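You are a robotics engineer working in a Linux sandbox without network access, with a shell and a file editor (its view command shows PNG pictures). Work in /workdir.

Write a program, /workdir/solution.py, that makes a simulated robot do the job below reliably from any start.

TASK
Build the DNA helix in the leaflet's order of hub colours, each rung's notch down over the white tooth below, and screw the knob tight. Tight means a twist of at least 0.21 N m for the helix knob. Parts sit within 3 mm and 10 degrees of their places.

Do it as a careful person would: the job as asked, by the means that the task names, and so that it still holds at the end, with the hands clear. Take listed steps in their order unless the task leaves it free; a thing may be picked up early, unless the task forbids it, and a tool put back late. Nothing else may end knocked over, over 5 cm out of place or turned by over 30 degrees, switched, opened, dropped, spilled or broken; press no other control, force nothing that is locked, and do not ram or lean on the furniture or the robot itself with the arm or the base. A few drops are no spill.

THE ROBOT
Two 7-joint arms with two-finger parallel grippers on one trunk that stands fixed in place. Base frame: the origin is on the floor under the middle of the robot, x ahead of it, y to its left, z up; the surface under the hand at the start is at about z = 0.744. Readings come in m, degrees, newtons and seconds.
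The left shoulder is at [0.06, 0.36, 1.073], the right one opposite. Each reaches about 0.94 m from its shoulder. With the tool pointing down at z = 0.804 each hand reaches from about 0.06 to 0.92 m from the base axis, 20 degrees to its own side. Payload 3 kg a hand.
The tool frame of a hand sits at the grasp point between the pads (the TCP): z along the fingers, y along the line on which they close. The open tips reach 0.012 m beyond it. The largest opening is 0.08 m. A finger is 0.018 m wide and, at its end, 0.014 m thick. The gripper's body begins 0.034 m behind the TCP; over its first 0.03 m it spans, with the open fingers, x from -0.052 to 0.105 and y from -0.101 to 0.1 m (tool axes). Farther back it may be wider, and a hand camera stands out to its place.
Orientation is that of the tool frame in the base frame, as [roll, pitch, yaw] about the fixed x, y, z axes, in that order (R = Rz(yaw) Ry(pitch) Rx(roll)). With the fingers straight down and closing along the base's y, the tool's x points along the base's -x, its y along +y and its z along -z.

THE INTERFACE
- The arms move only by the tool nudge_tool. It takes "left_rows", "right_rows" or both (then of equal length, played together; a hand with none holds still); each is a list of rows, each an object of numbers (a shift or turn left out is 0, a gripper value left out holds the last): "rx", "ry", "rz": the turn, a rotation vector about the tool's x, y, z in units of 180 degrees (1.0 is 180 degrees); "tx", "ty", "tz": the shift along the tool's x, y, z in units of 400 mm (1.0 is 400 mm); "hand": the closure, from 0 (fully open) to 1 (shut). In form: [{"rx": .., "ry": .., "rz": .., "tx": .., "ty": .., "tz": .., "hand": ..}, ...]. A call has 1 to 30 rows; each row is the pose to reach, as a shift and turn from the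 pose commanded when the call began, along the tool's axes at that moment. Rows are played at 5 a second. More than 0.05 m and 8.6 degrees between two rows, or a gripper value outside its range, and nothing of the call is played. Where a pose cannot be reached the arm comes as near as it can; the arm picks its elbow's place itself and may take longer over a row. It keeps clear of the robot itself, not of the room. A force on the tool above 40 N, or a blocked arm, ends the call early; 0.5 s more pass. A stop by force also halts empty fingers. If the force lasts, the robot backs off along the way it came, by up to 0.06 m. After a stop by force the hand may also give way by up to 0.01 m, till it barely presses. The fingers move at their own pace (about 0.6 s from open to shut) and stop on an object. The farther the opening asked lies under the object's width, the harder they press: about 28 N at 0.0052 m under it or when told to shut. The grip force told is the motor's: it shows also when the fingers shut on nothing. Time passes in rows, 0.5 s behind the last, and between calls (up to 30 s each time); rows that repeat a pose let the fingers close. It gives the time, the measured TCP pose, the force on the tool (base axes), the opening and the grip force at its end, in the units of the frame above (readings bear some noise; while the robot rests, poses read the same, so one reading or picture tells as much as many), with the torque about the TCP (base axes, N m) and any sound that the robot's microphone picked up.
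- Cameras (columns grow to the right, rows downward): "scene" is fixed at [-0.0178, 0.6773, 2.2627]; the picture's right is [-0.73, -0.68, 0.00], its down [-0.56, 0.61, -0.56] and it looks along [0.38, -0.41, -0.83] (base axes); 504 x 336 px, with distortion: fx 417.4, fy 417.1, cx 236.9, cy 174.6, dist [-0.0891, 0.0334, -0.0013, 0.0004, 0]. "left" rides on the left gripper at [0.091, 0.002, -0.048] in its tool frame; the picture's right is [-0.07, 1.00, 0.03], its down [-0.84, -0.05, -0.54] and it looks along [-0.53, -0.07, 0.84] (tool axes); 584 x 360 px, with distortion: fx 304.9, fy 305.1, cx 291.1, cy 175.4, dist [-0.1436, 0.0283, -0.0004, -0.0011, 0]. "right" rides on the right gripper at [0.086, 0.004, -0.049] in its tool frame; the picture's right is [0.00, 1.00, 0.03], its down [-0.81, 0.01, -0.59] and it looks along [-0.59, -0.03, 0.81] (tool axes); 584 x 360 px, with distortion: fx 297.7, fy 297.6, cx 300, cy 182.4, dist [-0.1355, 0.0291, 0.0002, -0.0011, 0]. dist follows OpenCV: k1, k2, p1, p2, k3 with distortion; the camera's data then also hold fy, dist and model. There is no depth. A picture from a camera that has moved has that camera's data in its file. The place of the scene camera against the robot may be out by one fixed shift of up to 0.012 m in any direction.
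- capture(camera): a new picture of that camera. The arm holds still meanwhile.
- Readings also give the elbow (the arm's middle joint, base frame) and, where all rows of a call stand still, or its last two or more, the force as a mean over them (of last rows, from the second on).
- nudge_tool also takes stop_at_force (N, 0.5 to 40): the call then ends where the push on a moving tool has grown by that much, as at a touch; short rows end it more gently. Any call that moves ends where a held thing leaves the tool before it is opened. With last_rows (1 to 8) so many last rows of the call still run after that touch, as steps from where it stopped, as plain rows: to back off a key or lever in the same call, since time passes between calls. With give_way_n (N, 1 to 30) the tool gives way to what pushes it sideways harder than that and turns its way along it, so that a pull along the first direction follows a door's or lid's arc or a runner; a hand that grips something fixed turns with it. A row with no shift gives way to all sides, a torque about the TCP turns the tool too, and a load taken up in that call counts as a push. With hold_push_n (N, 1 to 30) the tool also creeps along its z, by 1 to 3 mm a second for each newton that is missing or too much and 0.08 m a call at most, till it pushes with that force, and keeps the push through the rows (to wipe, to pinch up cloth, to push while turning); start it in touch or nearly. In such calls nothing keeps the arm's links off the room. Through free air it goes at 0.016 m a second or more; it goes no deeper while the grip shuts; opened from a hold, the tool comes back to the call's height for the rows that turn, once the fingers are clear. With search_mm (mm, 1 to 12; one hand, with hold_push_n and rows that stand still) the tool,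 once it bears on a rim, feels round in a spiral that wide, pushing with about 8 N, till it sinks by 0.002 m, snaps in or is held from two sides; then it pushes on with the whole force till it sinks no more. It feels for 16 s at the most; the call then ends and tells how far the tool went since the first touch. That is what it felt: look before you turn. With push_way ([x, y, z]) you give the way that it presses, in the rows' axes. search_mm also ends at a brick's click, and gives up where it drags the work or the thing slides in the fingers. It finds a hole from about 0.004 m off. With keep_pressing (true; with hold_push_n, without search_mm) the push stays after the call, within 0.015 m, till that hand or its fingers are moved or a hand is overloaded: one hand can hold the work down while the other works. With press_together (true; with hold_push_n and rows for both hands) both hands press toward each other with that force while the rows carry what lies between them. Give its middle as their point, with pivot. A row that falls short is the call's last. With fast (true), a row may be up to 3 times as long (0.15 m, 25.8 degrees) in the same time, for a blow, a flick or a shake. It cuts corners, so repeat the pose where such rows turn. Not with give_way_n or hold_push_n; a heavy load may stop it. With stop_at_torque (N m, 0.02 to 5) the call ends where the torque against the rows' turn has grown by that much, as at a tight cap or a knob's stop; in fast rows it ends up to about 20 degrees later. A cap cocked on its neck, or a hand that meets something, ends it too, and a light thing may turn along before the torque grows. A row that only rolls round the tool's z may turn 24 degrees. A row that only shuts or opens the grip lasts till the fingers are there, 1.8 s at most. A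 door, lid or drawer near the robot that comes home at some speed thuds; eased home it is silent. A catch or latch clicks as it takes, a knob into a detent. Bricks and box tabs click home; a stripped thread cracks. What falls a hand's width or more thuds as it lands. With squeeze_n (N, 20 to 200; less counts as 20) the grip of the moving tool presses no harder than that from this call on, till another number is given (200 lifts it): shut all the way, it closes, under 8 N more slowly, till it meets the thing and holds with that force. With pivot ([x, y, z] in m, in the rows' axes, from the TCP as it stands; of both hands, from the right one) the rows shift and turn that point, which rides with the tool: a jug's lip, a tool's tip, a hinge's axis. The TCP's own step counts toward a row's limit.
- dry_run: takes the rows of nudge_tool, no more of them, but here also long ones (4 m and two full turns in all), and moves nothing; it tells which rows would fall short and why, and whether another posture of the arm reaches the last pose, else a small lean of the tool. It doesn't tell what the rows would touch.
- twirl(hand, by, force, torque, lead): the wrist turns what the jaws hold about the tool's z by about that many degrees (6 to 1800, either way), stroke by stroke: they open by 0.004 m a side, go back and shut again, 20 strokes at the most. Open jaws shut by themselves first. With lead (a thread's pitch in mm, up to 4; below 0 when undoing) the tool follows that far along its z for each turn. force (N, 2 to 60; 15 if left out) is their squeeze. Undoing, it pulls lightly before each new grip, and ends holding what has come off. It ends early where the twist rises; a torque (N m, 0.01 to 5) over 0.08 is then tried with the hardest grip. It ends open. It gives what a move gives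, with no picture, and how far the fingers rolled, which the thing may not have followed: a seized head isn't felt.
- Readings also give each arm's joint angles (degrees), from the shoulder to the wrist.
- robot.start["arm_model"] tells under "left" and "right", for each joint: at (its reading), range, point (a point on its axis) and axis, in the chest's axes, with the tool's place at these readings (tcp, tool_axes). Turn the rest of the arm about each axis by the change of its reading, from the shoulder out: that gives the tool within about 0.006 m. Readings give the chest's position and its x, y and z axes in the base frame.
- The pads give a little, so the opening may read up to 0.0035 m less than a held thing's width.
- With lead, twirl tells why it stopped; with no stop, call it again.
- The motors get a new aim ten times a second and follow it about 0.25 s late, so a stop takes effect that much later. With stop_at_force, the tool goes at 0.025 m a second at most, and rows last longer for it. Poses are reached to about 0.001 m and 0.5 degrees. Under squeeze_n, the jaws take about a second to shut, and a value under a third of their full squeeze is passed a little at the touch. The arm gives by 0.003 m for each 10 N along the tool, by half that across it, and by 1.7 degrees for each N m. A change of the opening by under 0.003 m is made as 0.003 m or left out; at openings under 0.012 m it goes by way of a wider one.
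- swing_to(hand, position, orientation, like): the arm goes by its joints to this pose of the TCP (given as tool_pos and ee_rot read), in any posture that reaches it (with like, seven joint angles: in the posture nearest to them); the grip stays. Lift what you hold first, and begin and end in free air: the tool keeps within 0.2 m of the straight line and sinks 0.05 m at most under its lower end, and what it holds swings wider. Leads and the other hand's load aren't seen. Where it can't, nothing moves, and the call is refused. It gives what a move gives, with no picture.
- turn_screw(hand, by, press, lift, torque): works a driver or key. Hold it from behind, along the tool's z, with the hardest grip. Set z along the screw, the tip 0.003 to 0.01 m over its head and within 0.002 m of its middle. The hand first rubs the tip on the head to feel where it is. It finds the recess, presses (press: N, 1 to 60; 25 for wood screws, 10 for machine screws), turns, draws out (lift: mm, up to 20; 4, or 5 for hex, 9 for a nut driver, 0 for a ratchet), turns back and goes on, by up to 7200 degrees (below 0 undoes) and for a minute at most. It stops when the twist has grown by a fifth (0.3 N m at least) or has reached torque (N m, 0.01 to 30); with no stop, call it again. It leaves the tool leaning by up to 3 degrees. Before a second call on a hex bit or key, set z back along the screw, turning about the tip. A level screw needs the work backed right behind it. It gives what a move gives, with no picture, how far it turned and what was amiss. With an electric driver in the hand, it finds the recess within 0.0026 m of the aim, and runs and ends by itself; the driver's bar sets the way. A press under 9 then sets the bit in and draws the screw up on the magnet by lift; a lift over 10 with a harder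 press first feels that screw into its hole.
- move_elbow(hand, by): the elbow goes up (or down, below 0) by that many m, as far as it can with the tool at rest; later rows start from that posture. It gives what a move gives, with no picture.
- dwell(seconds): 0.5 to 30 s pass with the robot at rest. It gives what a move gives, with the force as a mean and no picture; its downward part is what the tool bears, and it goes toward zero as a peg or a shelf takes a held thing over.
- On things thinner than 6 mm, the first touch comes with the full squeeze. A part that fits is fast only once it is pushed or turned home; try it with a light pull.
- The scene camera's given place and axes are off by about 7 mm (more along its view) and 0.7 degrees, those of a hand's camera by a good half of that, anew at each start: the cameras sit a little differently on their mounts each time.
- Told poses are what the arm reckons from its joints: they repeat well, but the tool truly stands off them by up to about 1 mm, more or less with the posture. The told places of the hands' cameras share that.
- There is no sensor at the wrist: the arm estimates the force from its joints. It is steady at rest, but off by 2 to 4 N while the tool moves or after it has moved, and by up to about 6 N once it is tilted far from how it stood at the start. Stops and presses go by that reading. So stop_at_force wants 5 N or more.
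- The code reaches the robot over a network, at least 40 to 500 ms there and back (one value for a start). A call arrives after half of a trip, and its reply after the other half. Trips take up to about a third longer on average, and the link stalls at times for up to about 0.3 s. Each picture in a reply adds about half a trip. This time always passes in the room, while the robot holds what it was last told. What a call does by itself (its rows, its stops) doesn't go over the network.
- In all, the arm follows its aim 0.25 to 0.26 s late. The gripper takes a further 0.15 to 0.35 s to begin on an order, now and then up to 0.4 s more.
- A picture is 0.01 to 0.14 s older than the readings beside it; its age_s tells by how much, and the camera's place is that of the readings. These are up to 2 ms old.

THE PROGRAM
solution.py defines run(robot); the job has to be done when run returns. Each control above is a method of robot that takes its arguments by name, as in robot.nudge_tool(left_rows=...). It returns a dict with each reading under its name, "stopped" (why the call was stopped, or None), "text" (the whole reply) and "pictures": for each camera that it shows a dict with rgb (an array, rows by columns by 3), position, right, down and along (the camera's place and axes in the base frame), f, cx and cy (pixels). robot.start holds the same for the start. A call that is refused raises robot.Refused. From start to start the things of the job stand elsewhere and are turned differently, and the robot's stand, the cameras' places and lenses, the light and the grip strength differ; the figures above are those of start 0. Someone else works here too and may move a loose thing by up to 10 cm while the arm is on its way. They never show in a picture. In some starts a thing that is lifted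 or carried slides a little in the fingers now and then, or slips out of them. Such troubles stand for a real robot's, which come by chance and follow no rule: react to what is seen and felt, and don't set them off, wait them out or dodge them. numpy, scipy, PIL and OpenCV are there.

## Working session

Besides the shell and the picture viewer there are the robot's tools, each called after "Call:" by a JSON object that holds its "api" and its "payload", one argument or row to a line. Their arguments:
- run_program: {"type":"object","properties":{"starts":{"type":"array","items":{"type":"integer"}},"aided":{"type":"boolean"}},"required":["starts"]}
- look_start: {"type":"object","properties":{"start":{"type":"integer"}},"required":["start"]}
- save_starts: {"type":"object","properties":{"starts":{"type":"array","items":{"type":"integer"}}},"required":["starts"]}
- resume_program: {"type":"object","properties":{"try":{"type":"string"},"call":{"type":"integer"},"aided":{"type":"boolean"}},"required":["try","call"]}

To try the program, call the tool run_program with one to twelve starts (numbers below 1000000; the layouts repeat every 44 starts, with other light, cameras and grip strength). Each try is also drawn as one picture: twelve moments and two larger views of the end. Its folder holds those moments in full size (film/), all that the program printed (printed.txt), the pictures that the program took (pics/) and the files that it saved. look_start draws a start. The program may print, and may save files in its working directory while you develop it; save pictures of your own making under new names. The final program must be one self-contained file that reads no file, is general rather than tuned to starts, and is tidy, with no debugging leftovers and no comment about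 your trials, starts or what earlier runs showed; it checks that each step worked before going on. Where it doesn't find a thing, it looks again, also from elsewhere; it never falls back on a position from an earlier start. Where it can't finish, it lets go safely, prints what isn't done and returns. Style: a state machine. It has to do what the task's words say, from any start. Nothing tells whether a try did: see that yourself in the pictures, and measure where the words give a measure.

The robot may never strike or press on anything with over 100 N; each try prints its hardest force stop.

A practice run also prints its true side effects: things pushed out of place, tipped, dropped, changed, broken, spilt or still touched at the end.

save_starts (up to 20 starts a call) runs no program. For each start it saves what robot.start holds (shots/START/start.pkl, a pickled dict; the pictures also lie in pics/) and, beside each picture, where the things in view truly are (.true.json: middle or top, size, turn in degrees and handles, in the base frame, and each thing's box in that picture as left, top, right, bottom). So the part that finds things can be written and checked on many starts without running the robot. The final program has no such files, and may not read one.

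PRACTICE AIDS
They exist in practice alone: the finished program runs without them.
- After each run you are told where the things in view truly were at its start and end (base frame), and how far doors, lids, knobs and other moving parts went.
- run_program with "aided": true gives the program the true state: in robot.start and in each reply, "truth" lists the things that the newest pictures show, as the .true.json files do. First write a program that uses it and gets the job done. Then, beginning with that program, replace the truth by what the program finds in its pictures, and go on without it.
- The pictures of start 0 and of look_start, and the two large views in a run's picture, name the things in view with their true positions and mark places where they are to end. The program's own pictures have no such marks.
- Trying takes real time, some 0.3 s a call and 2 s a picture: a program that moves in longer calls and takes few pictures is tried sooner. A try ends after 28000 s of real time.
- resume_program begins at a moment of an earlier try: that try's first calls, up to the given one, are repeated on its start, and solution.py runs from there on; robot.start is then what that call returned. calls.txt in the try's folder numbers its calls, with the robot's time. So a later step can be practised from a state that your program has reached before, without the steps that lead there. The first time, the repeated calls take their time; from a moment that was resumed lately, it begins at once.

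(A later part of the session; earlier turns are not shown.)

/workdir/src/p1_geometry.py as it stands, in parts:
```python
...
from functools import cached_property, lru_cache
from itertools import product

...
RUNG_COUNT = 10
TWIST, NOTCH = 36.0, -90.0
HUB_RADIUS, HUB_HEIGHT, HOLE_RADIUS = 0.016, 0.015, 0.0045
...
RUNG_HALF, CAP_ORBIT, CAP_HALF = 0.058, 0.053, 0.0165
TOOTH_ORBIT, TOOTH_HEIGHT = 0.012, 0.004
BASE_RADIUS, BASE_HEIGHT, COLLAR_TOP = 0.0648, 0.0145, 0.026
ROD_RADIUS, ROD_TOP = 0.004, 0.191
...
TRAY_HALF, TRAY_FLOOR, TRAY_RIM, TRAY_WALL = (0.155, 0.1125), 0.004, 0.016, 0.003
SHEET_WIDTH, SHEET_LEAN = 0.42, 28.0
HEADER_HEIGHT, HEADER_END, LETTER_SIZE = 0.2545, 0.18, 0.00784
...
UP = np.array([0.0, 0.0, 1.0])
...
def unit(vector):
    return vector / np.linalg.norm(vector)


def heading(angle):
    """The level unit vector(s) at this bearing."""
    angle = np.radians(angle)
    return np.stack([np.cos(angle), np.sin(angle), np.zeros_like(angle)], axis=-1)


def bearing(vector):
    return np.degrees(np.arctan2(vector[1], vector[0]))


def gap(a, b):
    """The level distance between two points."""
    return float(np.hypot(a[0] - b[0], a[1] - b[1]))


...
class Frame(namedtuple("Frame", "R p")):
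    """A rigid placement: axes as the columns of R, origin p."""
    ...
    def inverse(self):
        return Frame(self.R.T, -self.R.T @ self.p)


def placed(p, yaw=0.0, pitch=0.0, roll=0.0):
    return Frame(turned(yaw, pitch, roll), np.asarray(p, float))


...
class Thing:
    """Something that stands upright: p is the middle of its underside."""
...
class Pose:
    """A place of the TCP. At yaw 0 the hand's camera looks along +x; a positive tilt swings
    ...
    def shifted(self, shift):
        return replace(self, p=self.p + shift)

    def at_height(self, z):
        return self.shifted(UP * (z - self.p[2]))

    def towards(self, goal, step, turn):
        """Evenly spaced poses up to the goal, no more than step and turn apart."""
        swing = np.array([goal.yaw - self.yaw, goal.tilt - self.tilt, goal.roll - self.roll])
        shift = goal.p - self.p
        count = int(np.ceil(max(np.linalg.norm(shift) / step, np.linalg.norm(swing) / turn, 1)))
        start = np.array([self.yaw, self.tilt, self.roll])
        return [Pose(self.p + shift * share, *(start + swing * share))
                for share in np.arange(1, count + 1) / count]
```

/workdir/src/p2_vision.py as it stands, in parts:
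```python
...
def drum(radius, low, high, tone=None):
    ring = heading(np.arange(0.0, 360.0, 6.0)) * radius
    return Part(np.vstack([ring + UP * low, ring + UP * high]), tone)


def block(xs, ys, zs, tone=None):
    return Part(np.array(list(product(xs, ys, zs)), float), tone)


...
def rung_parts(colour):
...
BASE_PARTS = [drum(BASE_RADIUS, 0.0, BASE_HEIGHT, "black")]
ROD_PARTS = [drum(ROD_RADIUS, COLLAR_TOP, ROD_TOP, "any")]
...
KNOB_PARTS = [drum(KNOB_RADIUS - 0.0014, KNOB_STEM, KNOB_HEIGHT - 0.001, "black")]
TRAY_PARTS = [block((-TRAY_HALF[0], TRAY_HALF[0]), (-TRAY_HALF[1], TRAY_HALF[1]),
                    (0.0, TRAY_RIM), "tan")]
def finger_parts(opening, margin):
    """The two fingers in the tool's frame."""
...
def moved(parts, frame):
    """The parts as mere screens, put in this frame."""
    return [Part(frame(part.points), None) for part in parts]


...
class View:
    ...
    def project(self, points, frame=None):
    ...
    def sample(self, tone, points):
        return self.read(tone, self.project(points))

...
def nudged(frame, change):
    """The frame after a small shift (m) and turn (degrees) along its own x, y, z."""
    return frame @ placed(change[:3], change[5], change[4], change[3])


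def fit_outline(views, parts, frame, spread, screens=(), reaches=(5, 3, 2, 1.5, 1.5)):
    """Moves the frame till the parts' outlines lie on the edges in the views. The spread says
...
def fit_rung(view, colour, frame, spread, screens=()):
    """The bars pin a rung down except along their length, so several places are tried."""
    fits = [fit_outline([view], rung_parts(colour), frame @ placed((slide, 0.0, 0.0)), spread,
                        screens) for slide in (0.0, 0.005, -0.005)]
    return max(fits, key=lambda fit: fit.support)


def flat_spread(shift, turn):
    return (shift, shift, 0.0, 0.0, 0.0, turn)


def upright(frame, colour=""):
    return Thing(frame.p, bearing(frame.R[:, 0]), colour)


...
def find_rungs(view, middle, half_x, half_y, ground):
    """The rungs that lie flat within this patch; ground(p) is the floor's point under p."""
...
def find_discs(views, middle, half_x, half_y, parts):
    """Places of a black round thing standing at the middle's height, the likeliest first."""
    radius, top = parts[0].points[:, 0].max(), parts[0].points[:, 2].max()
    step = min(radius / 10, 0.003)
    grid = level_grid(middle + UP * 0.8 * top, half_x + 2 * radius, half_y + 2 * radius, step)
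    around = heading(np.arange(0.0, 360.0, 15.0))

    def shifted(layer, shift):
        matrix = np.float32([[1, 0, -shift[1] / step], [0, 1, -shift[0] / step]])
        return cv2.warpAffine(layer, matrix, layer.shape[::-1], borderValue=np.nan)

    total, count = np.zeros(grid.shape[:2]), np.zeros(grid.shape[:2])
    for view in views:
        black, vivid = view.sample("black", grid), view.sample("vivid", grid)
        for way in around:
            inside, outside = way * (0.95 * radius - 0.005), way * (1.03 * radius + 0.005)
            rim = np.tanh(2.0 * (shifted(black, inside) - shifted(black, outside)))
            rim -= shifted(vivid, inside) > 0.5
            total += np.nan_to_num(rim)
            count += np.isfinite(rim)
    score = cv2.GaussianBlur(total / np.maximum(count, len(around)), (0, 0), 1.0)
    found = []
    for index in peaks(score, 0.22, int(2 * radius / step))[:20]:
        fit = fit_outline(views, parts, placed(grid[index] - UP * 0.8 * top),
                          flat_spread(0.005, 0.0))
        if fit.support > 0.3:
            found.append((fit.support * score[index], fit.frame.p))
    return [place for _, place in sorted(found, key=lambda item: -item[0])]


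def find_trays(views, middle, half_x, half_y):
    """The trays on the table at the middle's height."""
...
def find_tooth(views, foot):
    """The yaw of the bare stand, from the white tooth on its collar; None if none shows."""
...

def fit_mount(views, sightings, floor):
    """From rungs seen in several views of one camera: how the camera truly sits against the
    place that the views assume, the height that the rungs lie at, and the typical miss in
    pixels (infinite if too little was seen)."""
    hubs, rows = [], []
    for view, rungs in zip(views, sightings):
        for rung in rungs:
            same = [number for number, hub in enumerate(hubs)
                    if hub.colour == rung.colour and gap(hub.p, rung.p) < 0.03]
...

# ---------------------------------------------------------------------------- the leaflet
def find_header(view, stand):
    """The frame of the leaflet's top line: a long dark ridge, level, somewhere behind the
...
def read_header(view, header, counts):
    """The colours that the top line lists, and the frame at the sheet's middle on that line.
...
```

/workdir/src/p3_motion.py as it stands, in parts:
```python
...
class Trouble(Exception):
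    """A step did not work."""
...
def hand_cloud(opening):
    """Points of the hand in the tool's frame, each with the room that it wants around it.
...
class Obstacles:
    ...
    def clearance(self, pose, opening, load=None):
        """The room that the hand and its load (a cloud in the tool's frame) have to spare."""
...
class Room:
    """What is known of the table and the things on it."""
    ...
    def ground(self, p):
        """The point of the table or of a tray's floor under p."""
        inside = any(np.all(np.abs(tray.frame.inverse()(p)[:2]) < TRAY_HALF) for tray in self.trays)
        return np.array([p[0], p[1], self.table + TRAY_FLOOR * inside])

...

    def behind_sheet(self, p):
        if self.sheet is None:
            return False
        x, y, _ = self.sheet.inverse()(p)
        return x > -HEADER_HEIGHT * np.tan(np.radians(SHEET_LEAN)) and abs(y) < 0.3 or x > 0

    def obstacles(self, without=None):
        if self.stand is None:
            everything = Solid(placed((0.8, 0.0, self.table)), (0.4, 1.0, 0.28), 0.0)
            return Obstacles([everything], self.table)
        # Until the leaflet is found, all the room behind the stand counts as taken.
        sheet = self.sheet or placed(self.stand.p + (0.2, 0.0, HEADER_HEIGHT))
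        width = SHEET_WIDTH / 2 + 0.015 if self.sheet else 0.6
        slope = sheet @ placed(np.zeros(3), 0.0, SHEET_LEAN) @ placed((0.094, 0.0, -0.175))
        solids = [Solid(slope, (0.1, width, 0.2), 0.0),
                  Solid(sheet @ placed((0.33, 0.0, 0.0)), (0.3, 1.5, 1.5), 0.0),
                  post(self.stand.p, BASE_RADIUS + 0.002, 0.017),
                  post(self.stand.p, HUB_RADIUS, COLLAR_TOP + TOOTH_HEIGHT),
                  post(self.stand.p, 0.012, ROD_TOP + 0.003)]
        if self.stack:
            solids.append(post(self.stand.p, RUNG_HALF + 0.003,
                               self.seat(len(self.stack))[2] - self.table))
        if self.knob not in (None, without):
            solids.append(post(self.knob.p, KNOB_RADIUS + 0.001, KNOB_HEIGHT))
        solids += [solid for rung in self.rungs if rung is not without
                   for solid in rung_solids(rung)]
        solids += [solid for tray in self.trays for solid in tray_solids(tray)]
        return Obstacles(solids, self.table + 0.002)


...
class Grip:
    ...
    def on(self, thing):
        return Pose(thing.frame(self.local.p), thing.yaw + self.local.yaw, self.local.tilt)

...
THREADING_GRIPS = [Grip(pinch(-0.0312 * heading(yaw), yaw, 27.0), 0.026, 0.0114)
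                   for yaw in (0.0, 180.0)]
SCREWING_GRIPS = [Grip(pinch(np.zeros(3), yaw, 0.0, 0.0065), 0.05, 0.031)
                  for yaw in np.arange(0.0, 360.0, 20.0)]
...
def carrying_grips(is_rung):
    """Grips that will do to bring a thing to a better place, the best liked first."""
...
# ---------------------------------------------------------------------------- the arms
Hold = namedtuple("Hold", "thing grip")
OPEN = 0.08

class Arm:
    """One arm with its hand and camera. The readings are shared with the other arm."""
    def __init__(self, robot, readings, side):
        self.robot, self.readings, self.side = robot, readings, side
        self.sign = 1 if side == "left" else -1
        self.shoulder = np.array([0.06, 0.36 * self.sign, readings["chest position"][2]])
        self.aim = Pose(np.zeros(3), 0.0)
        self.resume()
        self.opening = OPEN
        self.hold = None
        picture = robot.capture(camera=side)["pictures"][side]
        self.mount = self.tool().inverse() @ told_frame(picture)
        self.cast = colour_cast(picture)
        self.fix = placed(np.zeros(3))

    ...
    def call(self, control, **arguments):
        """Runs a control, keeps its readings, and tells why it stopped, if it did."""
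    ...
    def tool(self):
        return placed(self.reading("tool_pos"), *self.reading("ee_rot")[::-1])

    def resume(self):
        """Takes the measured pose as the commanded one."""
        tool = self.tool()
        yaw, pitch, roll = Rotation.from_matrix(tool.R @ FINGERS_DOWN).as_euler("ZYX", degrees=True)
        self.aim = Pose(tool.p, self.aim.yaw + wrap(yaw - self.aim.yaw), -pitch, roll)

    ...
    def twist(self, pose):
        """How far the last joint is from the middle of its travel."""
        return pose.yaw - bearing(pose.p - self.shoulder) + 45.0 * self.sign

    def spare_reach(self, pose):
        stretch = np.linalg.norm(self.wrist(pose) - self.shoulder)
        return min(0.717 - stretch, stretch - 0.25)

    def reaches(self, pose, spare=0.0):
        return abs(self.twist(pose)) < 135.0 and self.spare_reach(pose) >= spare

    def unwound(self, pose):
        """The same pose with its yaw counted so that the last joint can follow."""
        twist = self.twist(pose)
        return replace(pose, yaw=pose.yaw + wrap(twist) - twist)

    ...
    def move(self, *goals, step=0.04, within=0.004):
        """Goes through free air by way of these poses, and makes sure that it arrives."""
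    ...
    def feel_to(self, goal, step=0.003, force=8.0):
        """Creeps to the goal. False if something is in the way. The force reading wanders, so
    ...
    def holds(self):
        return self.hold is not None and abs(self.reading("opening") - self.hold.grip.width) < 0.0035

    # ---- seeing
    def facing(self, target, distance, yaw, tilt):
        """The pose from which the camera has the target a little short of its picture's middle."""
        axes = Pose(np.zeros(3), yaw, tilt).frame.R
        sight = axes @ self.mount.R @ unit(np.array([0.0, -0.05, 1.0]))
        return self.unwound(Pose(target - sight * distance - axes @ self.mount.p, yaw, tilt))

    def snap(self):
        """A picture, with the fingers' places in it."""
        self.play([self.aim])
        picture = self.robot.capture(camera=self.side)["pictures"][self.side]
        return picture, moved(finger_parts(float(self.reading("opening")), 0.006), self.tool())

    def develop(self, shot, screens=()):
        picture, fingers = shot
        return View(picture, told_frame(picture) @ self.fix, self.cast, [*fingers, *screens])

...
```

```bash
cd /workdir && python - <<'EOF'
s=open('/workdir/src/p2_vision.py').read()
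a=s.index('def fit_mount('); b=s.index('# ---------------------------------------------------------------------------- the leaflet')
s=s[:a]+'''def rod_offset(view, foot, low):
    """The level direction across the line of sight, and how far the rod (above the height low)
    stands off the foot in that direction; None for that if its two edges do not show."""
    across = unit(np.cross(UP, foot - view.frame.p))
    step = 0.0002
    shifts = np.arange(-0.012, 0.012, step)
    heights = np.linspace(max(low, ROD_TOP - 0.08), ROD_TOP - 0.003, 50)
    points = foot + shifts[:, None] * across + heights[:, None, None] * UP
    pixel = gap(foot, view.frame.p) / view.focal[0]
    edge = np.linalg.norm(view.sample("any", points + across * pixel / 2)
                          - view.sample("any", points - across * pixel / 2), axis=2)
    rows = np.isfinite(edge).all(axis=1)
    if rows.sum() < 8:
        return across, None
    profile = np.tanh(edge[rows] / 0.3).mean(axis=0)
    radius = round(ROD_RADIUS / step)
    beyond = np.maximum(np.roll(profile, radius + 12), np.roll(profile, -radius - 12))
    score = np.sqrt(np.roll(profile, radius) * np.roll(profile, -radius)) - beyond / 2
    score[np.abs(shifts) > 0.005] = 0.0
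    return across, shifts[np.argmax(score)] if score.max() > 0.08 else None


def fit_mount(views, sightings):
    """From rungs seen in several views of one camera: how the camera truly sits against the
    place that the views assume, and the typical miss in pixels (infinite if few were seen)."""
    hubs, rows = [], []
    for view, rungs in zip(views, sightings):
        for rung in rungs:
            same = [number for number, hub in enumerate(hubs)
                    if hub.colour == rung.colour and gap(hub.p, rung.p) < 0.03]
            if not same:
                hubs.append(rung)
            rows.append((view, same[0] if same else len(hubs) - 1,
                         view.project(rung.p + UP * HUB_HEIGHT)))
    if len(rows) < len(hubs) + 8:
        return placed(np.zeros(3)), np.inf
    spread = np.array([0.004] * 3 + [0.5] * 3)

    def misses(guess):
        fix = nudged(placed(np.zeros(3)), guess[:6] * spread)
        tops = [hub.p + np.append(0.01 * shift, HUB_HEIGHT)
                for hub, shift in zip(hubs, guess[6:].reshape(-1, 2))]
        return np.concatenate([view.project(tops[number], view.frame @ fix) - pixel
                               for view, number, pixel in rows])

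    guess = np.zeros(6 + 2 * len(hubs))
    for loss in ("soft_l1", "cauchy"):
        guess = least_squares(lambda guess: np.append(misses(guess) / 0.5, guess[:6]),
                              guess, loss=loss).x
    return nudged(placed(np.zeros(3)), guess[:6] * spread), np.median(np.abs(misses(guess)))


'''+s[b:]
open('/workdir/src/p2_vision.py','w').write(s)
s=open('/workdir/src/p3_motion.py').read()
a=s.index('    def behind_sheet('); b=s.index('    def obstacles(')
s=s[:a]+'''    def screens(self):
        """What stands up from the table and may hide, or be mistaken for, a loose thing."""
        parts = []
        if self.sheet:
            sheet = block((0.0,), np.linspace(-0.5, 0.5, 9) * SHEET_WIDTH, np.linspace(-0.28, 0.01, 7))
            parts += moved([sheet], self.sheet @ placed(np.zeros(3), 0.0, SHEET_LEAN))
        if self.stack:
            top = self.seat(len(self.stack))[2] - self.table
            parts += moved([drum(RUNG_HALF, COLLAR_TOP, top)], self.stand.frame)
        return parts

'''+s[b:]
s=s.replace('''    def obstacles(self, without=None):
''','''    def obstacles(self, without=None):
        """All that the hands must keep off, but for one thing."""
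''')
s=s.replace('''                  post(self.stand.p, BASE_RADIUS + 0.002, 0.017),
                  post(self.stand.p, HUB_RADIUS, COLLAR_TOP + TOOTH_HEIGHT),
                  post(self.stand.p, 0.012, ROD_TOP + 0.003)]
        if self.stack:
''','''                  post(self.stand.p, BASE_RADIUS + 0.002, 0.017)]
        if without is not self.stand:
            solids += [post(self.stand.p, HUB_RADIUS, COLLAR_TOP + TOOTH_HEIGHT),
                       post(self.stand.p, 0.012, ROD_TOP + 0.003)]
        if without is not self.stand and self.stack:
''')
s=s.replace('''Hold = namedtuple("Hold", "thing grip")
''','')
s=s.replace("        self.hold = None\n","        self.held = self.grip = None\n")
s=s.replace('''        return self.hold is not None and abs(self.reading("opening") - self.hold.grip.width) < 0.0035
''','''        return self.held is not None and abs(self.reading("opening") - self.grip.width) < 0.0035

    def load(self):
        return None if self.held is None else self.grip.load(self.held)
''')
open('/workdir/src/p3_motion.py','w').write(s)
EOF
cat > src/p4_job.py <<'EOF'


# ---------------------------------------------------------------------------- moving about
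class Crew:
    """The two arms in the room: routes, viewpoints, picking up and putting down."""

    def __init__(self, robot):
        readings = dict(robot.start)
        self.arms = [Arm(robot, readings, side) for side in ("left", "right")]
        self.room = Room()

    def other(self, arm):
        return self.arms[arm is self.arms[0]]

    def nearest_first(self, p):
        return sorted(self.arms, key=lambda arm: gap(arm.shoulder, p))

    def forward(self):
        """The bearing from the table's front edge to its back."""
        return bearing(self.room.sheet.R[:, 0]) if self.room.sheet else 0.0

    def bare_spots(self):
        """Places on the table in front of the stand, the freest first."""
        front = placed(self.room.stand.p, self.forward())
        spots = [front((-depth, side, 0.0)) for depth in (0.17, 0.2, 0.23)
                 for side in np.arange(-0.2, 0.21, 0.05)]
        obstacles = self.room.obstacles()

        def merit(spot):
            room = obstacles.distance(np.array([spot, spot + UP * 0.01])).min()
            farthest = max(gap(spot, arm.shoulder) for arm in self.arms)
            return 4 * room - gap(spot, front.p) - 3 * max(farthest - 0.68, 0.0)

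        return sorted(spots, key=merit, reverse=True)

    def route(self, arm, goal):
        """The cheapest free way to the goal by way of a few raised poses; None if there is none.
        With a load, height costs more."""
        obstacles, start, load = self.room.obstacles(), arm.aim, arm.load()
        ends = min(obstacles.clearance(pose, arm.opening, load) for pose in (start, goal))
        wanted = min(0.015, ends - 0.001)
        apart = min(0.04, arm.apart(start, self.other(arm)) - 0.002)
        front = self.room.stand.p - heading(self.forward()) * 0.22 if self.room.stand else goal.p
        vias = [start, goal, Pose(front, (start.yaw + goal.yaw) / 2, (start.tilt + goal.tilt) / 2)]
        vias += [pose.shifted(unit(arm.shoulder - pose.p) * 0.12) for pose in (start, goal)]
        nodes = [goal] + [via.at_height(self.room.table + height) for via in vias
                          for height in (0.07, 0.14, 0.25, 0.33)]

        def passable(pose):
            return (arm.reaches(pose, -0.004) and arm.apart(pose, self.other(arm)) >= apart
                    and obstacles.clearance(pose, arm.opening, load) >= wanted)

        queue, done, serial = [(0.0, 0, 0.0, [start])], set(), count(1)
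        while queue:
            _, _, cost, path = heappop(queue)
            here = path[-1]
            if here in done or len(path) > 1 and not all(map(passable, path[-2].towards(here, 0.015, 7))):
                continue
            if here is goal:
                return path[1:]
            done.add(here)
            for node in nodes:
                height = (here.p[2] + node.p[2]) / 2 - self.room.table
                more = cost + 0.02 + np.linalg.norm(node.p - here.p) * (1 + 10 * height * arm.holds())
                heappush(queue, (more + np.linalg.norm(goal.p - node.p), next(serial), more,
                                 path + [node]))
        return None

    def travel(self, arm, goal, within=0.004):
        other = self.other(arm)
        if other.held is None and arm.held is None and arm.apart(goal, other) < 0.08:
            self.park(other)
        path = self.route(arm, goal)
        if path is None and other.held is None:
            self.park(other)
            path = self.route(arm, goal)
        if path is None:
            raise Trouble(f"no free way for the {arm.side} hand")
        arm.move(*path, step=0.04 if arm.held is None else 0.025, within=within)

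    def park(self, arm):
        goal = Pose(np.array([0.33, 0.45 * arm.sign, self.room.table + 0.33]), 0.0)
        if arm.miss(goal) > 0.02:
            path = self.route(arm, goal)
            if path is None:
                raise Trouble(f"no free way back for the {arm.side} hand")
            arm.move(*path, within=0.01)

    def vantages(self, arm, target, stances):
        """Yields those of the stances (distance, yaw, tilt) that the arm can take, as poses
        from which nothing stands before the target."""
        obstacles = self.room.obstacles()
        for distance, yaw, tilt in stances:
            pose = arm.facing(target, distance, yaw, tilt)
            eye = pose.frame(arm.mount.p)
            sight = np.linspace(eye, target + unit(eye - target) * 0.09, 25)
            if (arm.reaches(pose, 0.01) and abs(eye[1] - self.room.stand.p[1]) < 0.52
                    and obstacles.clearance(pose, OPEN) > 0.02
                    and obstacles.distance(sight).min() > 0.004):
                yield pose

    def look(self, arm, target, distances, turn=0.0, tilts=(0.0, 12.0, 25.0)):
        """Takes the camera to a good place, looking about this far round from straight out
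        of the shoulder, and returns its shot; None if there is no such place."""
        yaw = bearing(target - arm.shoulder) + turn
        stances = [(distance, yaw + more, tilt) for more in (0, -20, 20) for distance in distances
                   for tilt in tilts]
        pose = next(self.vantages(arm, target, stances), None)
        if pose is None:
            return None
        self.travel(arm, pose)
        self.open_hand(arm)
        return arm.snap()

    def open_hand(self, arm):
        if arm.opening != OPEN:
            arm.spread(OPEN)

    def can_grip(self, arm, grip, thing, obstacles):
        """Whether the hand can come straight down to this grip, and go up again."""
        pose = arm.unwound(grip.on(thing))
        return (arm.reaches(pose, 0.002)
                and all(obstacles.clearance(pose.shifted(UP * rise), grip.opening) > 0.0013
                        for rise in (0.0, 0.012, 0.025, ABOVE)))

    def pick_up(self, arm, grip, thing):
        """Grips the thing and lifts it. False if it is no longer where it was seen."""
        pose = arm.unwound(grip.on(thing))
        arm.spread(grip.opening)
        self.travel(arm, pose.shifted(UP * ABOVE), within=0.001)
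        if thing.colour:
            fit = fit_rung(arm.view(), thing.colour, thing.frame, flat_spread(0.003, 3.0))
            if fit.seen > 60 and (fit.support < 0.3 or gap(fit.frame.p, thing.p) > 0.005):
                return False
        arm.move(pose.shifted(UP * 0.026), within=0.001)
        if arm.feel_to(pose) or arm.aim.p[2] - pose.p[2] < 0.0025:
            arm.spread(0.0)
            arm.held, arm.grip = thing, grip
        if not arm.holds():
            self.let_go(arm, grip.opening)
            return False
        self.room.remove(thing)
        arm.move(arm.aim.shifted(UP * ABOVE), step=0.012)
        self.check_hold(arm)
        return True

    def check_hold(self, arm):
        if not arm.holds():
            raise Trouble(f"the {arm.side} hand lost its load")

    def let_go(self, arm, opening):
        arm.spread(opening)
        arm.held = arm.grip = None
        arm.move(arm.aim.shifted(UP * ABOVE), step=0.012)

    def can_lay(self, arm, grip, thing, obstacles):
        pose = arm.unwound(grip.on(thing))
        return (self.can_grip(arm, grip, thing, obstacles)
                and obstacles.clearance(pose, grip.opening, grip.load(thing)) > 0.012)

    def put_down(self, arm, target):
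        """Lays the held thing down as the target says."""
        pose = arm.unwound(arm.grip.on(target))
        self.travel(arm, pose.shifted(UP * ABOVE))
        self.check_hold(arm)
        arm.move(pose.shifted(UP * 0.015), step=0.012)
        arm.feel_to(pose, step=0.0015, force=6.0)
        self.let_go(arm, arm.grip.opening)
        self.room.add(target)


# ---------------------------------------------------------------------------- the job
class State(Enum):
    SURVEY = auto()
    CALIBRATE = auto()
    READ = auto()
    MEASURE_STAND = auto()
    FETCH = auto()
    ALIGN = auto()
    THREAD = auto()
    CHECK_RUNG = auto()
    SET_KNOB = auto()
    TIGHTEN = auto()
    FINAL_CHECK = auto()
    RECOVER = auto()
    DONE = auto()
    GIVE_UP = auto()


class Job(Crew):
    """One method for each state; each returns the next state."""

    def __init__(self, robot):
        super().__init__(robot)
        self.calibrated = self.stand_measured = self.tight = False
        self.order = None
        self.placer = None
        self.setbacks = 0

    def run(self):
        state = State.SURVEY
        while state not in (State.DONE, State.GIVE_UP):
            try:
                state = getattr(self, state.name.lower())()
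            except Trouble as trouble:
                print(f"{state.name}: {trouble}")
                self.setbacks += 1
                state = State.RECOVER if self.setbacks <= 2 else State.GIVE_UP
        if state is State.GIVE_UP:
            self.give_up()

    # ---- looking round
    def survey(self):
        room, views = self.room, []
        for x, spread, yaw in ((0.6, 0.235, 0.0), (0.52, 0.15, 25.0), (0.66, 0.2, -20.0)):
            for arm in self.arms:
                for step, tilt in ((-0.04, -18.0), (0.04, -3.0)):
                    place = np.array([x + step, arm.sign * spread - 0.065, room.table + 0.375])
                    self.travel(arm, Pose(place, yaw * arm.sign, tilt))
                    self.open_hand(arm)
                    views.append((arm, arm.snap()))
            if self.take_stock(views):
                break
        if room.stand is None:
            raise Trouble("the stand is not to be seen")
        if not self.calibrated:
            return State.CALIBRATE
        if self.order is None:
            return State.READ
        return State.FETCH if self.stand_measured else State.MEASURE_STAND

    def take_stock(self, shots):
        """Finds all things in these shots, and tells whether nothing is missing."""
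        room = self.room
        patch = (np.array([0.65, -0.08, room.table]), 0.33, 0.66)
        stands = find_discs([arm.develop(shot) for arm, shot in shots], *patch, BASE_PARTS)
        if not stands:
            return False
        if room.stand is None or gap(stands[0], room.stand.p) > 0.005:
            room.stand, self.stand_measured = Thing(stands[0]), False
        views = [arm.develop(shot, room.screens()) for arm, shot in shots]
        room.trays = find_trays(views, *patch)
        sightings = [(np.linalg.norm(rung.p - view.frame.p), rung) for view in views
                     for rung in find_rungs(view, *patch, room.ground)]
        room.rungs, room.knob = [], None
        for _, rung in sorted(sightings, key=lambda sighting: sighting[0]):
            if room.is_free(rung.p, 0.028):
                room.rungs.append(rung)
        for place in find_discs(views, patch[0] + UP * TRAY_FLOOR / 2, *patch[1:], KNOB_PARTS):
            near = gap(place, room.stand.p) < 0.33 or any(gap(place, tray.p) < 0.27 for tray in room.trays)
            if room.knob is None and near and room.is_free(place, 0.025):
                room.knob = Thing(room.ground(place))
        if not self.calibrated:
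            return len(room.rungs) >= RUNG_COUNT - 2 and len(room.trays) == 2
        return (len(room.rungs) + len(room.stack) == RUNG_COUNT and len(room.trays) == 2
                and room.knob is not None)

    def calibrate(self):
        """Feels the table's height, and finds how the cameras sit from views of the rungs."""
        room = self.room
        table = np.mean([self.feel_table(arm) for arm in self.arms])
        for thing in [room.stand, *room.trays, *room.rungs]:
            thing.p[2] += table - room.table
        room.table = table
        for arm in self.arms:
            nearest = sorted(room.rungs, key=lambda rung: gap(rung.p, arm.shoulder))[:3]
            middle = np.mean([rung.p for rung in nearest], axis=0)
            shots = [self.look(arm, middle, (distance, distance + 0.05, distance + 0.1),
                               turn * arm.sign, (tilt, tilt / 2))
                     for distance, turn, tilt in CALIBRATION_STANCES]
            for _ in range(2):
                views = [arm.develop(shot) for shot in shots if shot]
                fix, miss = fit_mount(views, [find_rungs(view, middle, 0.16, 0.16, room.ground)
                                              for view in views])
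                arm.fix = arm.fix @ fix
            if miss > 0.6:
                arm.fix = placed(np.zeros(3))
                raise Trouble(f"the {arm.side} camera's views do not agree")
        self.calibrated = True
        return State.SURVEY

    def feel_table(self, arm):
        spot = self.bare_spots()[0]
        pose = arm.unwound(Pose(spot + UP * 0.012, bearing(spot - arm.shoulder)))
        arm.spread(0.02)
        self.travel(arm, pose.shifted(UP * 0.04))
        for step in (0.002, 0.0006):
            if arm.feel_to(pose.shifted(-UP * 0.025), step, force=6.0):
                raise Trouble("the table is not to be felt")
            height = arm.tool().p[2] - 0.012
            arm.move(arm.aim.shifted(UP * 0.005))
        arm.move(pose.shifted(UP * 0.06))
        return height

    def read(self):
        room = self.room
        counts = Counter(rung.colour for rung in room.rungs)
        if counts.total() != RUNG_COUNT:
            raise Trouble(f"{counts.total()} rungs are to be seen")
        target = room.stand.p + (0.3, 0.0, HEADER_HEIGHT)
        votes = Counter()
        for attempt, arm in enumerate(np.repeat(self.nearest_first(target), 5)):
            turn = (0, 8, -8, 16, -16)[attempt % 5] - bearing(target - arm.shoulder)
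            nearest = 0.3 + 0.02 * (attempt % 3) if attempt else 0.42
            shot = self.look(arm, target, np.arange(nearest, 0.62, 0.025), turn + self.forward(),
                             (32.0, 26.0, 38.0))
            header = shot and find_header(arm.develop(shot), room.stand.p)
            if not header:
                continue
            target = header((0.0, -0.05, 0.0))
            reading = read_header(arm.develop(shot), header, counts)
            if reading:
                order, room.sheet = reading
                target = room.sheet((0.0, -0.05, 0.0))
                votes[order] += 1
                if 2 * votes[order] - votes.total() >= 2:
                    self.order = order
                    print("The leaflet's order:", ", ".join(order))
                    return State.SURVEY
        raise Trouble("the leaflet is not to be read")

    def measure_stand(self):
        """Finds the rod's place and the way that the topmost tooth points."""
        room, level = self.room, len(self.room.stack)
        views = []
        for arm, turn in product(self.arms, (-45.0, 0.0, 45.0)):
            shot = self.look(arm, room.seat(level), (0.2, 0.23, 0.26, 0.3), turn, (10.0, 20.0, 0.0))
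            if shot:
                views.append(arm.develop(shot))
        fit = fit_outline(views, BASE_PARTS + ROD_PARTS, room.stand.frame, flat_spread(0.004, 0.0))
        if fit.support < 0.3:
            raise Trouble("the stand is not where it was")
        room.stand.p = fit.frame.p
        if level == 0:
            yaw = find_tooth(views, room.stand.p)
        else:
            seat = room.seat(level - 1)
            yaws = [rung.yaw for view in views
                    for rung in find_rungs(view, seat, 0.02, 0.02, lambda _: seat)
                    if rung.colour == self.order[level - 1]]
            yaw = bearing(heading(np.array(yaws)).sum(axis=0)) - TWIST * (level - 1) if yaws else None
        if yaw is None:
            raise Trouble("the topmost tooth is not to be seen")
        room.stand.yaw, self.stand_measured = yaw, True
        return State.FETCH

    def look_closely(self, thing):
        """The thing as a close look finds it, with its neighbours and tray brought up to date."""
        room, arm = self.room, self.nearest_first(thing.p)[0]
        views = []
        for turn in (0.0, 60.0 * arm.sign, -60.0 * arm.sign):
            shot = self.look(arm, thing.p, (0.2, 0.24, 0.28, 0.33), turn, (-8.0, 5.0, 18.0))
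            if shot is None:
                continue
            views.append(arm.develop(shot, room.screens()))
            for tray in room.trays:
                fit = fit_outline(views, TRAY_PARTS, tray.frame, flat_spread(0.003, 1.0))
                if fit.seen > 60 and fit.support > 0.35:
                    tray.p, tray.yaw = fit.frame.p, upright(fit.frame).yaw
            seen = find_rungs(views[-1], thing.p, 0.13, 0.13, room.ground)
            room.rungs = seen + [old for old in room.rungs
                                 if all(gap(old.p, new.p) > 0.028 for new in seen)]
            if thing.colour:
                found = [rung for rung in seen
                         if rung.colour == thing.colour and gap(rung.p, thing.p) < 0.028]
            elif len(views) > 1:
                found = [Thing(room.ground(place))
                         for place in find_discs(views, thing.p, 0.01, 0.01, KNOB_PARTS)]
                room.knob = found[0] if found else thing
            else:
                found = []
            if found and len(room.rungs) + len(room.stack) <= RUNG_COUNT:
                return found[0]
        raise Trouble(f"the {thing.colour or 'knob'} is not where it was")

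    # ---- fetching
    def goal(self):
        """The next part as it is to sit on the stand."""
        level = len(self.room.stack)
        colour = self.order[level] if level < RUNG_COUNT else ""
        return Thing(self.room.seat(level), self.room.stand.yaw + TWIST * level, colour)

    def hover(self, arm, grip, goal):
        """The pose that has the goal's part just over the rod's tip."""
        rise = self.room.table + ROD_TOP + HOVER - goal.p[2]
        return arm.unwound(grip.on(goal)).shifted(UP * rise)

    def placings(self, goal):
        """The (arm, grip) pairs that can bring the goal's part down the rod, the best first."""
        obstacles = self.room.obstacles(without=self.room.stand)
        options = []
        for arm, grip in product(self.arms, THREADING_GRIPS if goal.colour else SCREWING_GRIPS):
            hover, seated = self.hover(arm, grip, goal), arm.unwound(grip.on(goal))
            poses = [seated, *seated.towards(hover, 0.04, 90.0)]
            if all(arm.reaches(pose, 0.004) and obstacles.clearance(pose, grip.opening) > 0.003
                   for pose in poses):
                cost = abs(arm.twist(hover)) / 200 + 5 * max(0.06 - arm.spare_reach(seated), 0.0)
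                if goal.colour:
                    cost += self.watch_post(arm, hover, seated)[0]
                options.append((cost, arm, grip))
        options.sort(key=lambda option: option[0])
        return [(arm, grip) for cost, arm, grip in options if cost < min(options[0][0] + 0.5, 10)]

    def watch_post(self, placer, hover, seated):
        """(cost, pose) for the other hand to see the held hub and the rod from the side."""
        watcher, hub = self.other(placer), self.room.stand.p + UP * (ROD_TOP + HOVER + 0.008)
        hand = hand_cloud(0.012)
        spots = hover.frame(hand[:, :3])

        def cost(stance):
            distance, yaw, tilt = stance
            return abs(abs(yaw - hover.yaw) - 90) / 60 + 5 * (distance - 0.28) + abs(tilt - 32) / 60

        for stance in sorted(product((0.28, 0.32, 0.37, 0.43),
                                     hover.yaw + np.outer((-1, 1), np.arange(45, 136, 15)).ravel(),
                                     (32.0, 42.0, 52.0)), key=cost):
            pose = watcher.facing(hub - UP * 0.03, *stance)
            sight = np.linspace(pose.frame(watcher.mount.p), hub, 40)
            if (watcher.reaches(pose, 0.01)
                    and min(watcher.apart(pose, placer, held) for held in (hover, seated)) > 0.05
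                    and np.min(np.linalg.norm(sight[:, None] - spots, axis=2) - hand[:, 3]) > 0.004
                    and next(self.vantages(watcher, hub - UP * 0.03, [stance]), None)):
                return cost(stance), pose
        return np.inf, None

    def plan_fetch(self, thing, placings):
        """(cost, arm, grip, where to lay it): with no place to lay it, it goes straight to the
        rod; else it is laid where the placing hand can take it. None if it is out of reach."""
        obstacles, emptied = self.room.obstacles(), self.room.obstacles(without=thing)
        for arm, grip in placings:
            if self.can_grip(arm, grip, thing, obstacles):
                return -1.0, arm, grip, None
        placer, last = placings[0]
        targets = [Thing(spot, bearing(spot - placer.shoulder) + turn - last.local.yaw, thing.colour)
                   for spot in self.bare_spots()[:6] for turn in (0, -25, 25, -50, 50)]
        targets = [target for target in targets if self.can_lay(placer, last, target, emptied)]
        for grip, arm in product(carrying_grips(bool(thing.colour)), self.nearest_first(thing.p)):
            if self.can_grip(arm, grip, thing, obstacles):
                for target in targets:
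                    if self.can_lay(arm, grip, target, emptied):
                        return grip.cost, arm, grip, target
        return None

    def fetch(self):
        room, goal = self.room, self.goal()
        placings = self.placings(goal)
        if not placings:
            raise Trouble("no hand can bring the part down the rod")
        things = [thing for thing in (*room.rungs, room.knob) if thing and thing.colour == goal.colour]
        if not things:
            raise Trouble(f"no {goal.colour or 'knob'} is to be seen")
        thing = min(things, key=lambda thing: (self.plan_fetch(thing, placings) or (np.inf,))[0])
        thing = self.look_closely(thing)
        plan = self.plan_fetch(thing, placings)
        if plan is None:
            raise Trouble(f"the {goal.colour or 'knob'} cannot be gripped")
        _, arm, grip, target = plan
        self.park(self.other(arm))
        if not self.pick_up(arm, grip, thing):
            raise Trouble(f"the {goal.colour or 'knob'} did not come into the hand")
        if target:
            self.put_down(arm, target)
            return State.FETCH
        self.placer = arm
        return State.ALIGN if goal.colour else State.SET_KNOB

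    # ---- threading a rung
    def sight_held(self, watcher):
        """The held rung as the watcher sees it, in the placer's own reckoning, with the level
        directions across the two lines of sight and the hub's offsets from the rod along them."""
        placer, room = self.placer, self.room
        expected = placer.tool() @ self.in_hand
        fingers = moved(finger_parts(placer.grip.width, 0.001), placer.tool())
        rung = moved(rung_parts(placer.held.colour), expected)
        low = room.seat(len(room.stack))[2] - room.table + 0.006
        shot = watcher.snap()
        side, off = rod_offset(watcher.develop(shot, fingers), room.stand.p, low)
        front, own_off = rod_offset(placer.view(rung), room.stand.p, low)
        if off is None or own_off is None:
            raise Trouble("the rod is not where it was")
        view = watcher.develop(shot)
        view.frame = Frame(view.frame.R, view.frame.p - side * off)
        fit = fit_rung(view, placer.held.colour, expected, (0.004, 0.0002, 0.003, 0.3, 4.0, 0.3), fingers)
        if fit.support < 0.4:
            raise Trouble("the rung is not where it should be in the hand")
        hub = fit.frame.p - room.stand.p
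        misses = (hub @ side, (expected.p - room.stand.p) @ front - own_off)
        return fit.frame, np.append(np.linalg.solve(np.array([side[:2], front[:2]]), misses), 0.0)

    def align(self):
        """Brings the hub over the rod, going by the other hand's camera and the hand's own."""
        placer, goal = self.placer, self.goal()
        watcher = self.other(placer)
        hover = self.hover(placer, placer.grip, goal)
        _, post = self.watch_post(placer, hover, hover.at_height(placer.grip.on(goal).p[2]))
        self.in_hand = placer.grip.local.frame.inverse()
        self.travel(placer, hover.shifted(UP * 0.02))
        placer.move(hover, step=0.01, within=0.001)
        self.check_hold(placer)
        self.travel(watcher, post)
        for _ in range(5):
            self.check_hold(placer)
            frame, miss = self.sight_held(watcher)
            self.in_hand = placer.tool().inverse() @ frame
            if np.linalg.norm(miss) < 0.0006:
                return State.THREAD
            aim = placer.aim.shifted(-miss)
            placer.move(aim.shifted(UP * 0.006), aim, step=0.003, within=0.0015)
        raise Trouble("the hub does not come over the rod")

    def thread(self):
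        """Leads the rung down the rod and on to the tooth, and lets go."""
        placer, goal = self.placer, self.goal()
        seated = placer.aim.at_height(placer.grip.on(goal).p[2])
        if not placer.feel_to(placer.aim.shifted(-UP * (HOVER + 0.008)), step=0.0012, force=6.0):
            raise Trouble("the hub met the rod's tip")
        if placer.aim.p[2] > seated.p[2] + 0.008:
            placer.feel_to(seated.shifted(UP * 0.008), step=0.005)
        placer.feel_to(seated, step=0.001, force=6.0)
        placer.spread(placer.grip.opening)
        placer.held = placer.grip = None
        placer.move(placer.aim.shifted(-placer.aim.frame.R[:, 2] * 0.075), step=0.012)
        return State.CHECK_RUNG

    def check_rung(self):
        room, goal, placer = self.room, self.goal(), self.placer
        self.open_hand(placer)
        fit = fit_rung(placer.view(), goal.colour, goal.frame, (0.001, 0.001, 0.003, 1.5, 1.5, 5.0),
                       moved([drum(ROD_RADIUS, goal.p[2] - room.table + HUB_HEIGHT, ROD_TOP)],
                             room.stand.frame))
        room.stack.append(goal)
        return State.FETCH

    # ---- the knob
    def set_knob(self):
        placer, goal = self.placer, self.goal()
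        hover = self.hover(placer, placer.grip, goal)
        self.travel(placer, hover.shifted(UP * 0.02))
        placer.move(hover, step=0.01, within=0.001)
        self.check_hold(placer)
        placer.feel_to(placer.aim.at_height(placer.grip.on(goal).p[2]), step=0.001, force=6.0)
        return State.TIGHTEN

    def tighten(self):
        placer = self.placer
        for _ in range(6):
            placer.call("twirl", hand=placer.side, by=720, lead=1.25, force=15, torque=0.3)
            placer.resume()
            if placer.readings["fingers rolled"] < 600:
                break
        self.let_go(placer, OPEN)
        return State.FINAL_CHECK

    def final_check(self):
        for arm in self.arms:
            self.park(arm)
        return State.DONE

    def recover(self):
        return State.GIVE_UP

    def give_up(self):
        print("Not done")


CALIBRATION_STANCES = ((0.28, -70, -20.0), (0.28, -35, 15.0), (0.2, 0, -25.0), (0.26, 0, 22.0),
                       (0.2, 10, 0.0), (0.24, 45, -15.0), (0.2, 85, 5.0), (0.24, 120, -10.0))
ABOVE, HOVER = 0.05, 0.008


def run(robot):
    Job(robot).run()
EOF
python - <<'EOF'
s=open('/workdir/src/p3_motion.py').read()
s=s.replace('''    def screens(self):''','''    def is_free(self, p, margin):
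        """Whether p lies off the stand and this far from the middle lines of the known rungs."""
        spines = [rung.frame(np.linspace((-0.04, 0, 0), (0.04, 0, 0), 9)) for rung in self.rungs]
        return (gap(p, self.stand.p) > BASE_RADIUS
                and all(gap(p, point) > margin for spine in spines for point in spine))

    def add(self, thing):
        if thing.colour:
            self.rungs.append(thing)
        else:
            self.knob = thing

    def remove(self, thing):
        if thing.colour:
            self.rungs.remove(thing)
        else:
            self.knob = None

    def screens(self):''')
open('/workdir/src/p3_motion.py','w').write(s)
s=open('/workdir/src/p1_geometry.py').read()
s=s.replace("from itertools import product","from heapq import heappop, heappush\nfrom itertools import count, product")
open('/workdir/src/p1_geometry.py','w').write(s)
s=open('/workdir/src/p2_vision.py').read()
s=s.replace("total, count = np.zeros(grid.shape[:2]), np.zeros(grid.shape[:2])","total, seen = np.zeros(grid.shape[:2]), np.zeros(grid.shape[:2])").replace("            count += np.isfinite(rim)","            seen += np.isfinite(rim)").replace("np.maximum(count, len(around))","np.maximum(seen, len(around))")
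open('/workdir/src/p2_vision.py','w').write(s)
s=open('/workdir/src/p1_geometry.py').read()
s=s.replace("        count = int(np.ceil(","        steps = int(np.ceil(").replace("np.arange(1, count + 1) / count]","np.arange(1, steps + 1) / steps]")
open('/workdir/src/p1_geometry.py','w').write(s)
EOF
cat > dev.py <<'EOF'


# ======================= development logging only (never part of the final file)
import pickle, time, traceback, inspect, builtins
np.set_printoptions(precision=4, suppress=True, linewidth=200)
_log = open('log.txt', 'w'); _T = {'truth': [], 'n': 0, 'job': None, 'clock': 0, 'state': ''}
def L(*a):
    _log.write(f"[{_T['n']} {_T['clock']:.0f}s] " + ' '.join(str(x) for x in a) + '\n'); _log.flush()
def print(*a):
    L('PRINT', *a); builtins.print(f"[{_T['n']}]", *a)
def near_truth(p, name='helix rung'):
    T = [t for t in _T['truth'] if t['name'] == name]
    return min(T, key=lambda t: np.linalg.norm(np.array(t['centre']) - p - UP * .009)) if T else None
def brief(t): return None if t is None else f"{t['centre']} yaw {t['yaw']} tilt {t['tilt']} z {t['foot_top_z']}"
class Spy:
    def __init__(s, r): s.r = r; s.start = r.start; s.Refused = r.Refused
    def __getattr__(s, name):
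        def f(**k):
            rep = getattr(s.r, name)(**k); _T['n'] += 1
            if rep.get('truth'):
                old = {(t['name'], tuple(t['centre'])) for t in _T['truth']}
                _T['truth'] = rep['truth']
            _T['clock'] = rep.get('clock', _T['clock'])
            if name == 'capture': L('  capture', k['camera'])
            else:
                h = k.get('hand') or ('left' if 'left_rows' in k else 'right')
                o = {a: b for a, b in k.items() if not a.endswith('rows')}
                L('   ', name[:5], h[0], len(k.get(h + '_rows', [])), o, rep[h + '_tool_pos'], rep[h + '_ee_rot'], 'F', rep[h + '_wrist_force'], 'T', rep[h + '_torque'], 'op', rep[h + '_opening'], ('STOP ' + rep['stopped']) if rep['stopped'] else '')
                extra = [l for l in rep['text'].split('\n') if l and not l.startswith(('left_', 'right_', 'clock', 'chest', 'truth'))]
                if extra and (name != 'nudge_tool' or rep['stopped'] or any(w in rep['text'] for w in ('sound', 'short', 'heard', 'sank'))): L('     TEXT', ' | '.join(extra)[:500])
            return rep
        return f
def spy_on(owner, name, after):
    real = owner[name] if isinstance(owner, dict) else getattr(owner, name)
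    def f(*a, **k):
        r = real(*a, **k)
        try: after(r, *a, **k)
        except Exception: L('logfail', name, traceback.format_exc(limit=2))
        return r
    if isinstance(owner, dict): owner[name] = f
    else: setattr(owner, name, f)
def _state(name):
    real = getattr(Job, name)
    def f(self):
        _T['job'] = self; _T['state'] = name; L('STATE', name, 'level', len(self.room.stack))
        keep = {k: v for k, v in self.__dict__.items() if k not in ('arms', 'placer')}
        try: pickle.dump(_plain(self), open(f"st_{_T['n']:04d}_{name}.pkl", 'wb'))
        except Exception: L('nopickle', traceback.format_exc(limit=1))
        return real(self)
    setattr(Job, name, f)
def _enc(v):
    if isinstance(v, Arm): return ('Arm', v.side)
    if isinstance(v, Frame): return ('Frame', v.R, v.p)
    if isinstance(v, Pose): return ('Pose', v.p, v.yaw, v.tilt, v.roll)
    if isinstance(v, Thing): return ('Thing', {k: _enc(x) for k, x in v.__dict__.items()})
    if isinstance(v, Grip): return ('Grip', {k: _enc(x) for k, x in v.__dict__.items()})
    if isinstance(v, Room): return ('Room', {k: _enc(x) for k, x in v.__dict__.items()})
    if isinstance(v, list): return [_enc(x) for x in v]
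    return v
def _plain(job):
    return {'job': {k: _enc(v) for k, v in job.__dict__.items() if k != 'arms'},
            'arms': [{k: _enc(v) for k, v in a.__dict__.items() if k not in ('robot', 'readings')} for a in job.arms],
            'readings': {k: v for k, v in job.arms[0].readings.items() if k.startswith(('left_', 'right_', 'chest'))}, 'truth': _T['truth']}
for _s in State:
    if hasattr(Job, _s.name.lower()): _state(_s.name.lower())
G = globals()
def _stock(r, job, shots):
    R = job.room
    L('stock', r, len(R.rungs), 'rungs', len(R.trays), 'trays; stand', R.stand and R.stand.p, 'knob', R.knob and R.knob.p, 'true', brief(near_truth(np.zeros(3), 'helix knob')))
spy_on(Job, 'take_stock', _stock)
spy_on(Job, 'feel_table', lambda r, job, arm: L('table', arm.side, round(r, 4), brief(near_truth(np.zeros(3), 'helix stand'))))
spy_on(G, 'fit_mount', lambda r, v, s: L('mount', r[0].p, r[1], [len(x) for x in s]))
spy_on(G, 'read_header', lambda r, *a: L('header', r and (''.join(c[0] for c in r[0]), r[1].p)))
spy_on(G, 'find_tooth', lambda r, v, foot: L('tooth', r, len(v), foot, brief(near_truth(foot, 'helix stand'))))
spy_on(G, 'rod_offset', lambda r, *a: L('rod', r[0], r[1] if r[1] is None else round(r[1] * 1000, 2)))
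spy_on(Job, 'look_closely', lambda r, job, t: L('close', r.colour, r.p, round(r.yaw, 1), 'true', brief(near_truth(r.p, 'helix rung' if r.colour else 'helix knob'))))
spy_on(Job, 'pick_up', lambda r, job, arm, g, t: L('pick', r, arm.side, 'w', g.width, 'tilt', g.local.tilt, 'op', g.opening, 'cost', round(g.cost, 2), 'true', brief(near_truth(t.p + UP * .05, 'helix rung' if t.colour else 'helix knob'))))
def _fit(r, view, colour, frame, spread, screens=()):
    who = inspect.stack()[2].function
    if who != 'find_rungs':
        d = frame.inverse() @ r.frame
        L('fit', who, colour, 'd', (d.p * 1000).round(1), Rotation.from_matrix(d.R).as_rotvec(degrees=True).round(1), 'sup', round(r.support, 2), r.seen, '| at', r.frame.p, round(bearing(r.frame.R[:, 0]), 1), 'true', brief(near_truth(r.frame.p)))
spy_on(G, 'fit_rung', _fit)
spy_on(Job, 'sight_held', lambda r, *a: L('miss', (r[1] * 1000).round(2)))
_run = run
def run(robot):
    t0 = time.process_time()
    try: _run(Spy(robot))
    except Exception: L(traceback.format_exc()); builtins.print(traceback.format_exc()[-900:])
    L('END cpu', round(time.process_time() - t0)); builtins.print('calls', _T['n'], 'clock', _T['clock'])
EOF
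cat > mk.sh <<'EOF'
#!/bin/bash
# mk.sh [dev] : builds solution.py
cd /workdir; cat src/p1_*.py src/p2_*.py src/p3_*.py src/p4_*.py > solution.py
if [ "$1" = dev ]; then cat dev.py >> solution.py; [ -n "$2" ] && cat "$2" >> solution.py; fi
python -m py_compile solution.py && wc -l solution.py
EOF
chmod +x mk.sh; ./mk.sh dev; python -c "import sys; print(sys.version)"; python -m pyflakes solution.py 2>&1 | head
```

```text
1703 solution.py
3.13.15 (main, Aug  5 2026, 12:25:43) [GCC 15.3.0]
python3.13: No module named pyflakes
```

Call:
{"api": "run_program", "payload": {
  "starts": [0],
  "aided": true
}}

```text
start 0: the program ran to its end; ended at 248 s after 176 calls; force stops 0; side effects: none; picture: runs/011_start0/film.png
truly, at the start (base frame, m): helix stand middle [0.72, -0.011, 0.839], turned 179.0 degrees; helix rung middle [0.759, 0.31, 0.757], turned -127.0 degrees; helix rung middle [0.78, 0.148, 0.757], turned 84.0 degrees; helix rung middle [0.723, -0.219, 0.757], turned 80.0 degrees; helix rung middle [0.668, -0.359, 0.757], turned -102.0 degrees; helix rung middle [0.764, -0.374, 0.757], turned 166.0 degrees; helix rung middle [0.646, -0.232, 0.757], turned -88.0 degrees; helix rung middle [0.716, 0.156, 0.757], turned 96.0 degrees; helix rung middle [0.797, -0.214, 0.757], turned -73.0 degrees; helix rung middle [0.679, 0.334, 0.757], turned 64.0 degrees; helix rung middle [0.65, 0.173, 0.757], turned -78.0 degrees; helix knob middle [0.855, -0.217, 0.754], turned 174.0 degrees; left rung tray middle [0.735, 0.228, 0.752], turned -105.0 degrees; right rung tray middle [0.73, -0.286, 0.752], turned -83.0 degrees
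truly, at the end (base frame, m): helix stand middle [0.72, -0.011, 0.839], turned 179.0 degrees; helix rung middle [0.759, 0.31, 0.757], turned -127.0 degrees; helix rung middle [0.78, 0.148, 0.757], turned 84.0 degrees; helix rung middle [0.723, -0.219, 0.757], turned 80.0 degrees; helix rung middle [0.668, -0.359, 0.757], turned -102.0 degrees; helix rung middle [0.764, -0.374, 0.757], turned 166.0 degrees; helix rung middle [0.646, -0.232, 0.757], turned -88.0 degrees; helix rung middle [0.716, 0.156, 0.757], turned 96.0 degrees; helix rung middle [0.797, -0.214, 0.757], turned -73.0 degrees; helix rung middle [0.72, -0.011, 0.779], turned -180.0 degrees; helix rung middle [0.65, 0.173, 0.757], turned -78.0 degrees; helix knob middle [0.855, -0.217, 0.754], turned 174.0 degrees; left rung tray middle [0.735, 0.228, 0.752], turned -105.0 degrees; helix leaflet middle [0.996, -0.044, 0.876], turned -92.0 degrees; right rung tray middle [0.73, -0.286, 0.752], turned -83.0 degrees; yellow two-by-four brick middle [0.871, -0.215, 1.469], turned 88.0 degrees
[101] The leaflet's order: red, blue, green, yellow, yellow, red, green, blue, red, yellow
[176] FETCH: the blue cannot be gripped
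[176] Not done
calls 176 clock 247.9
```

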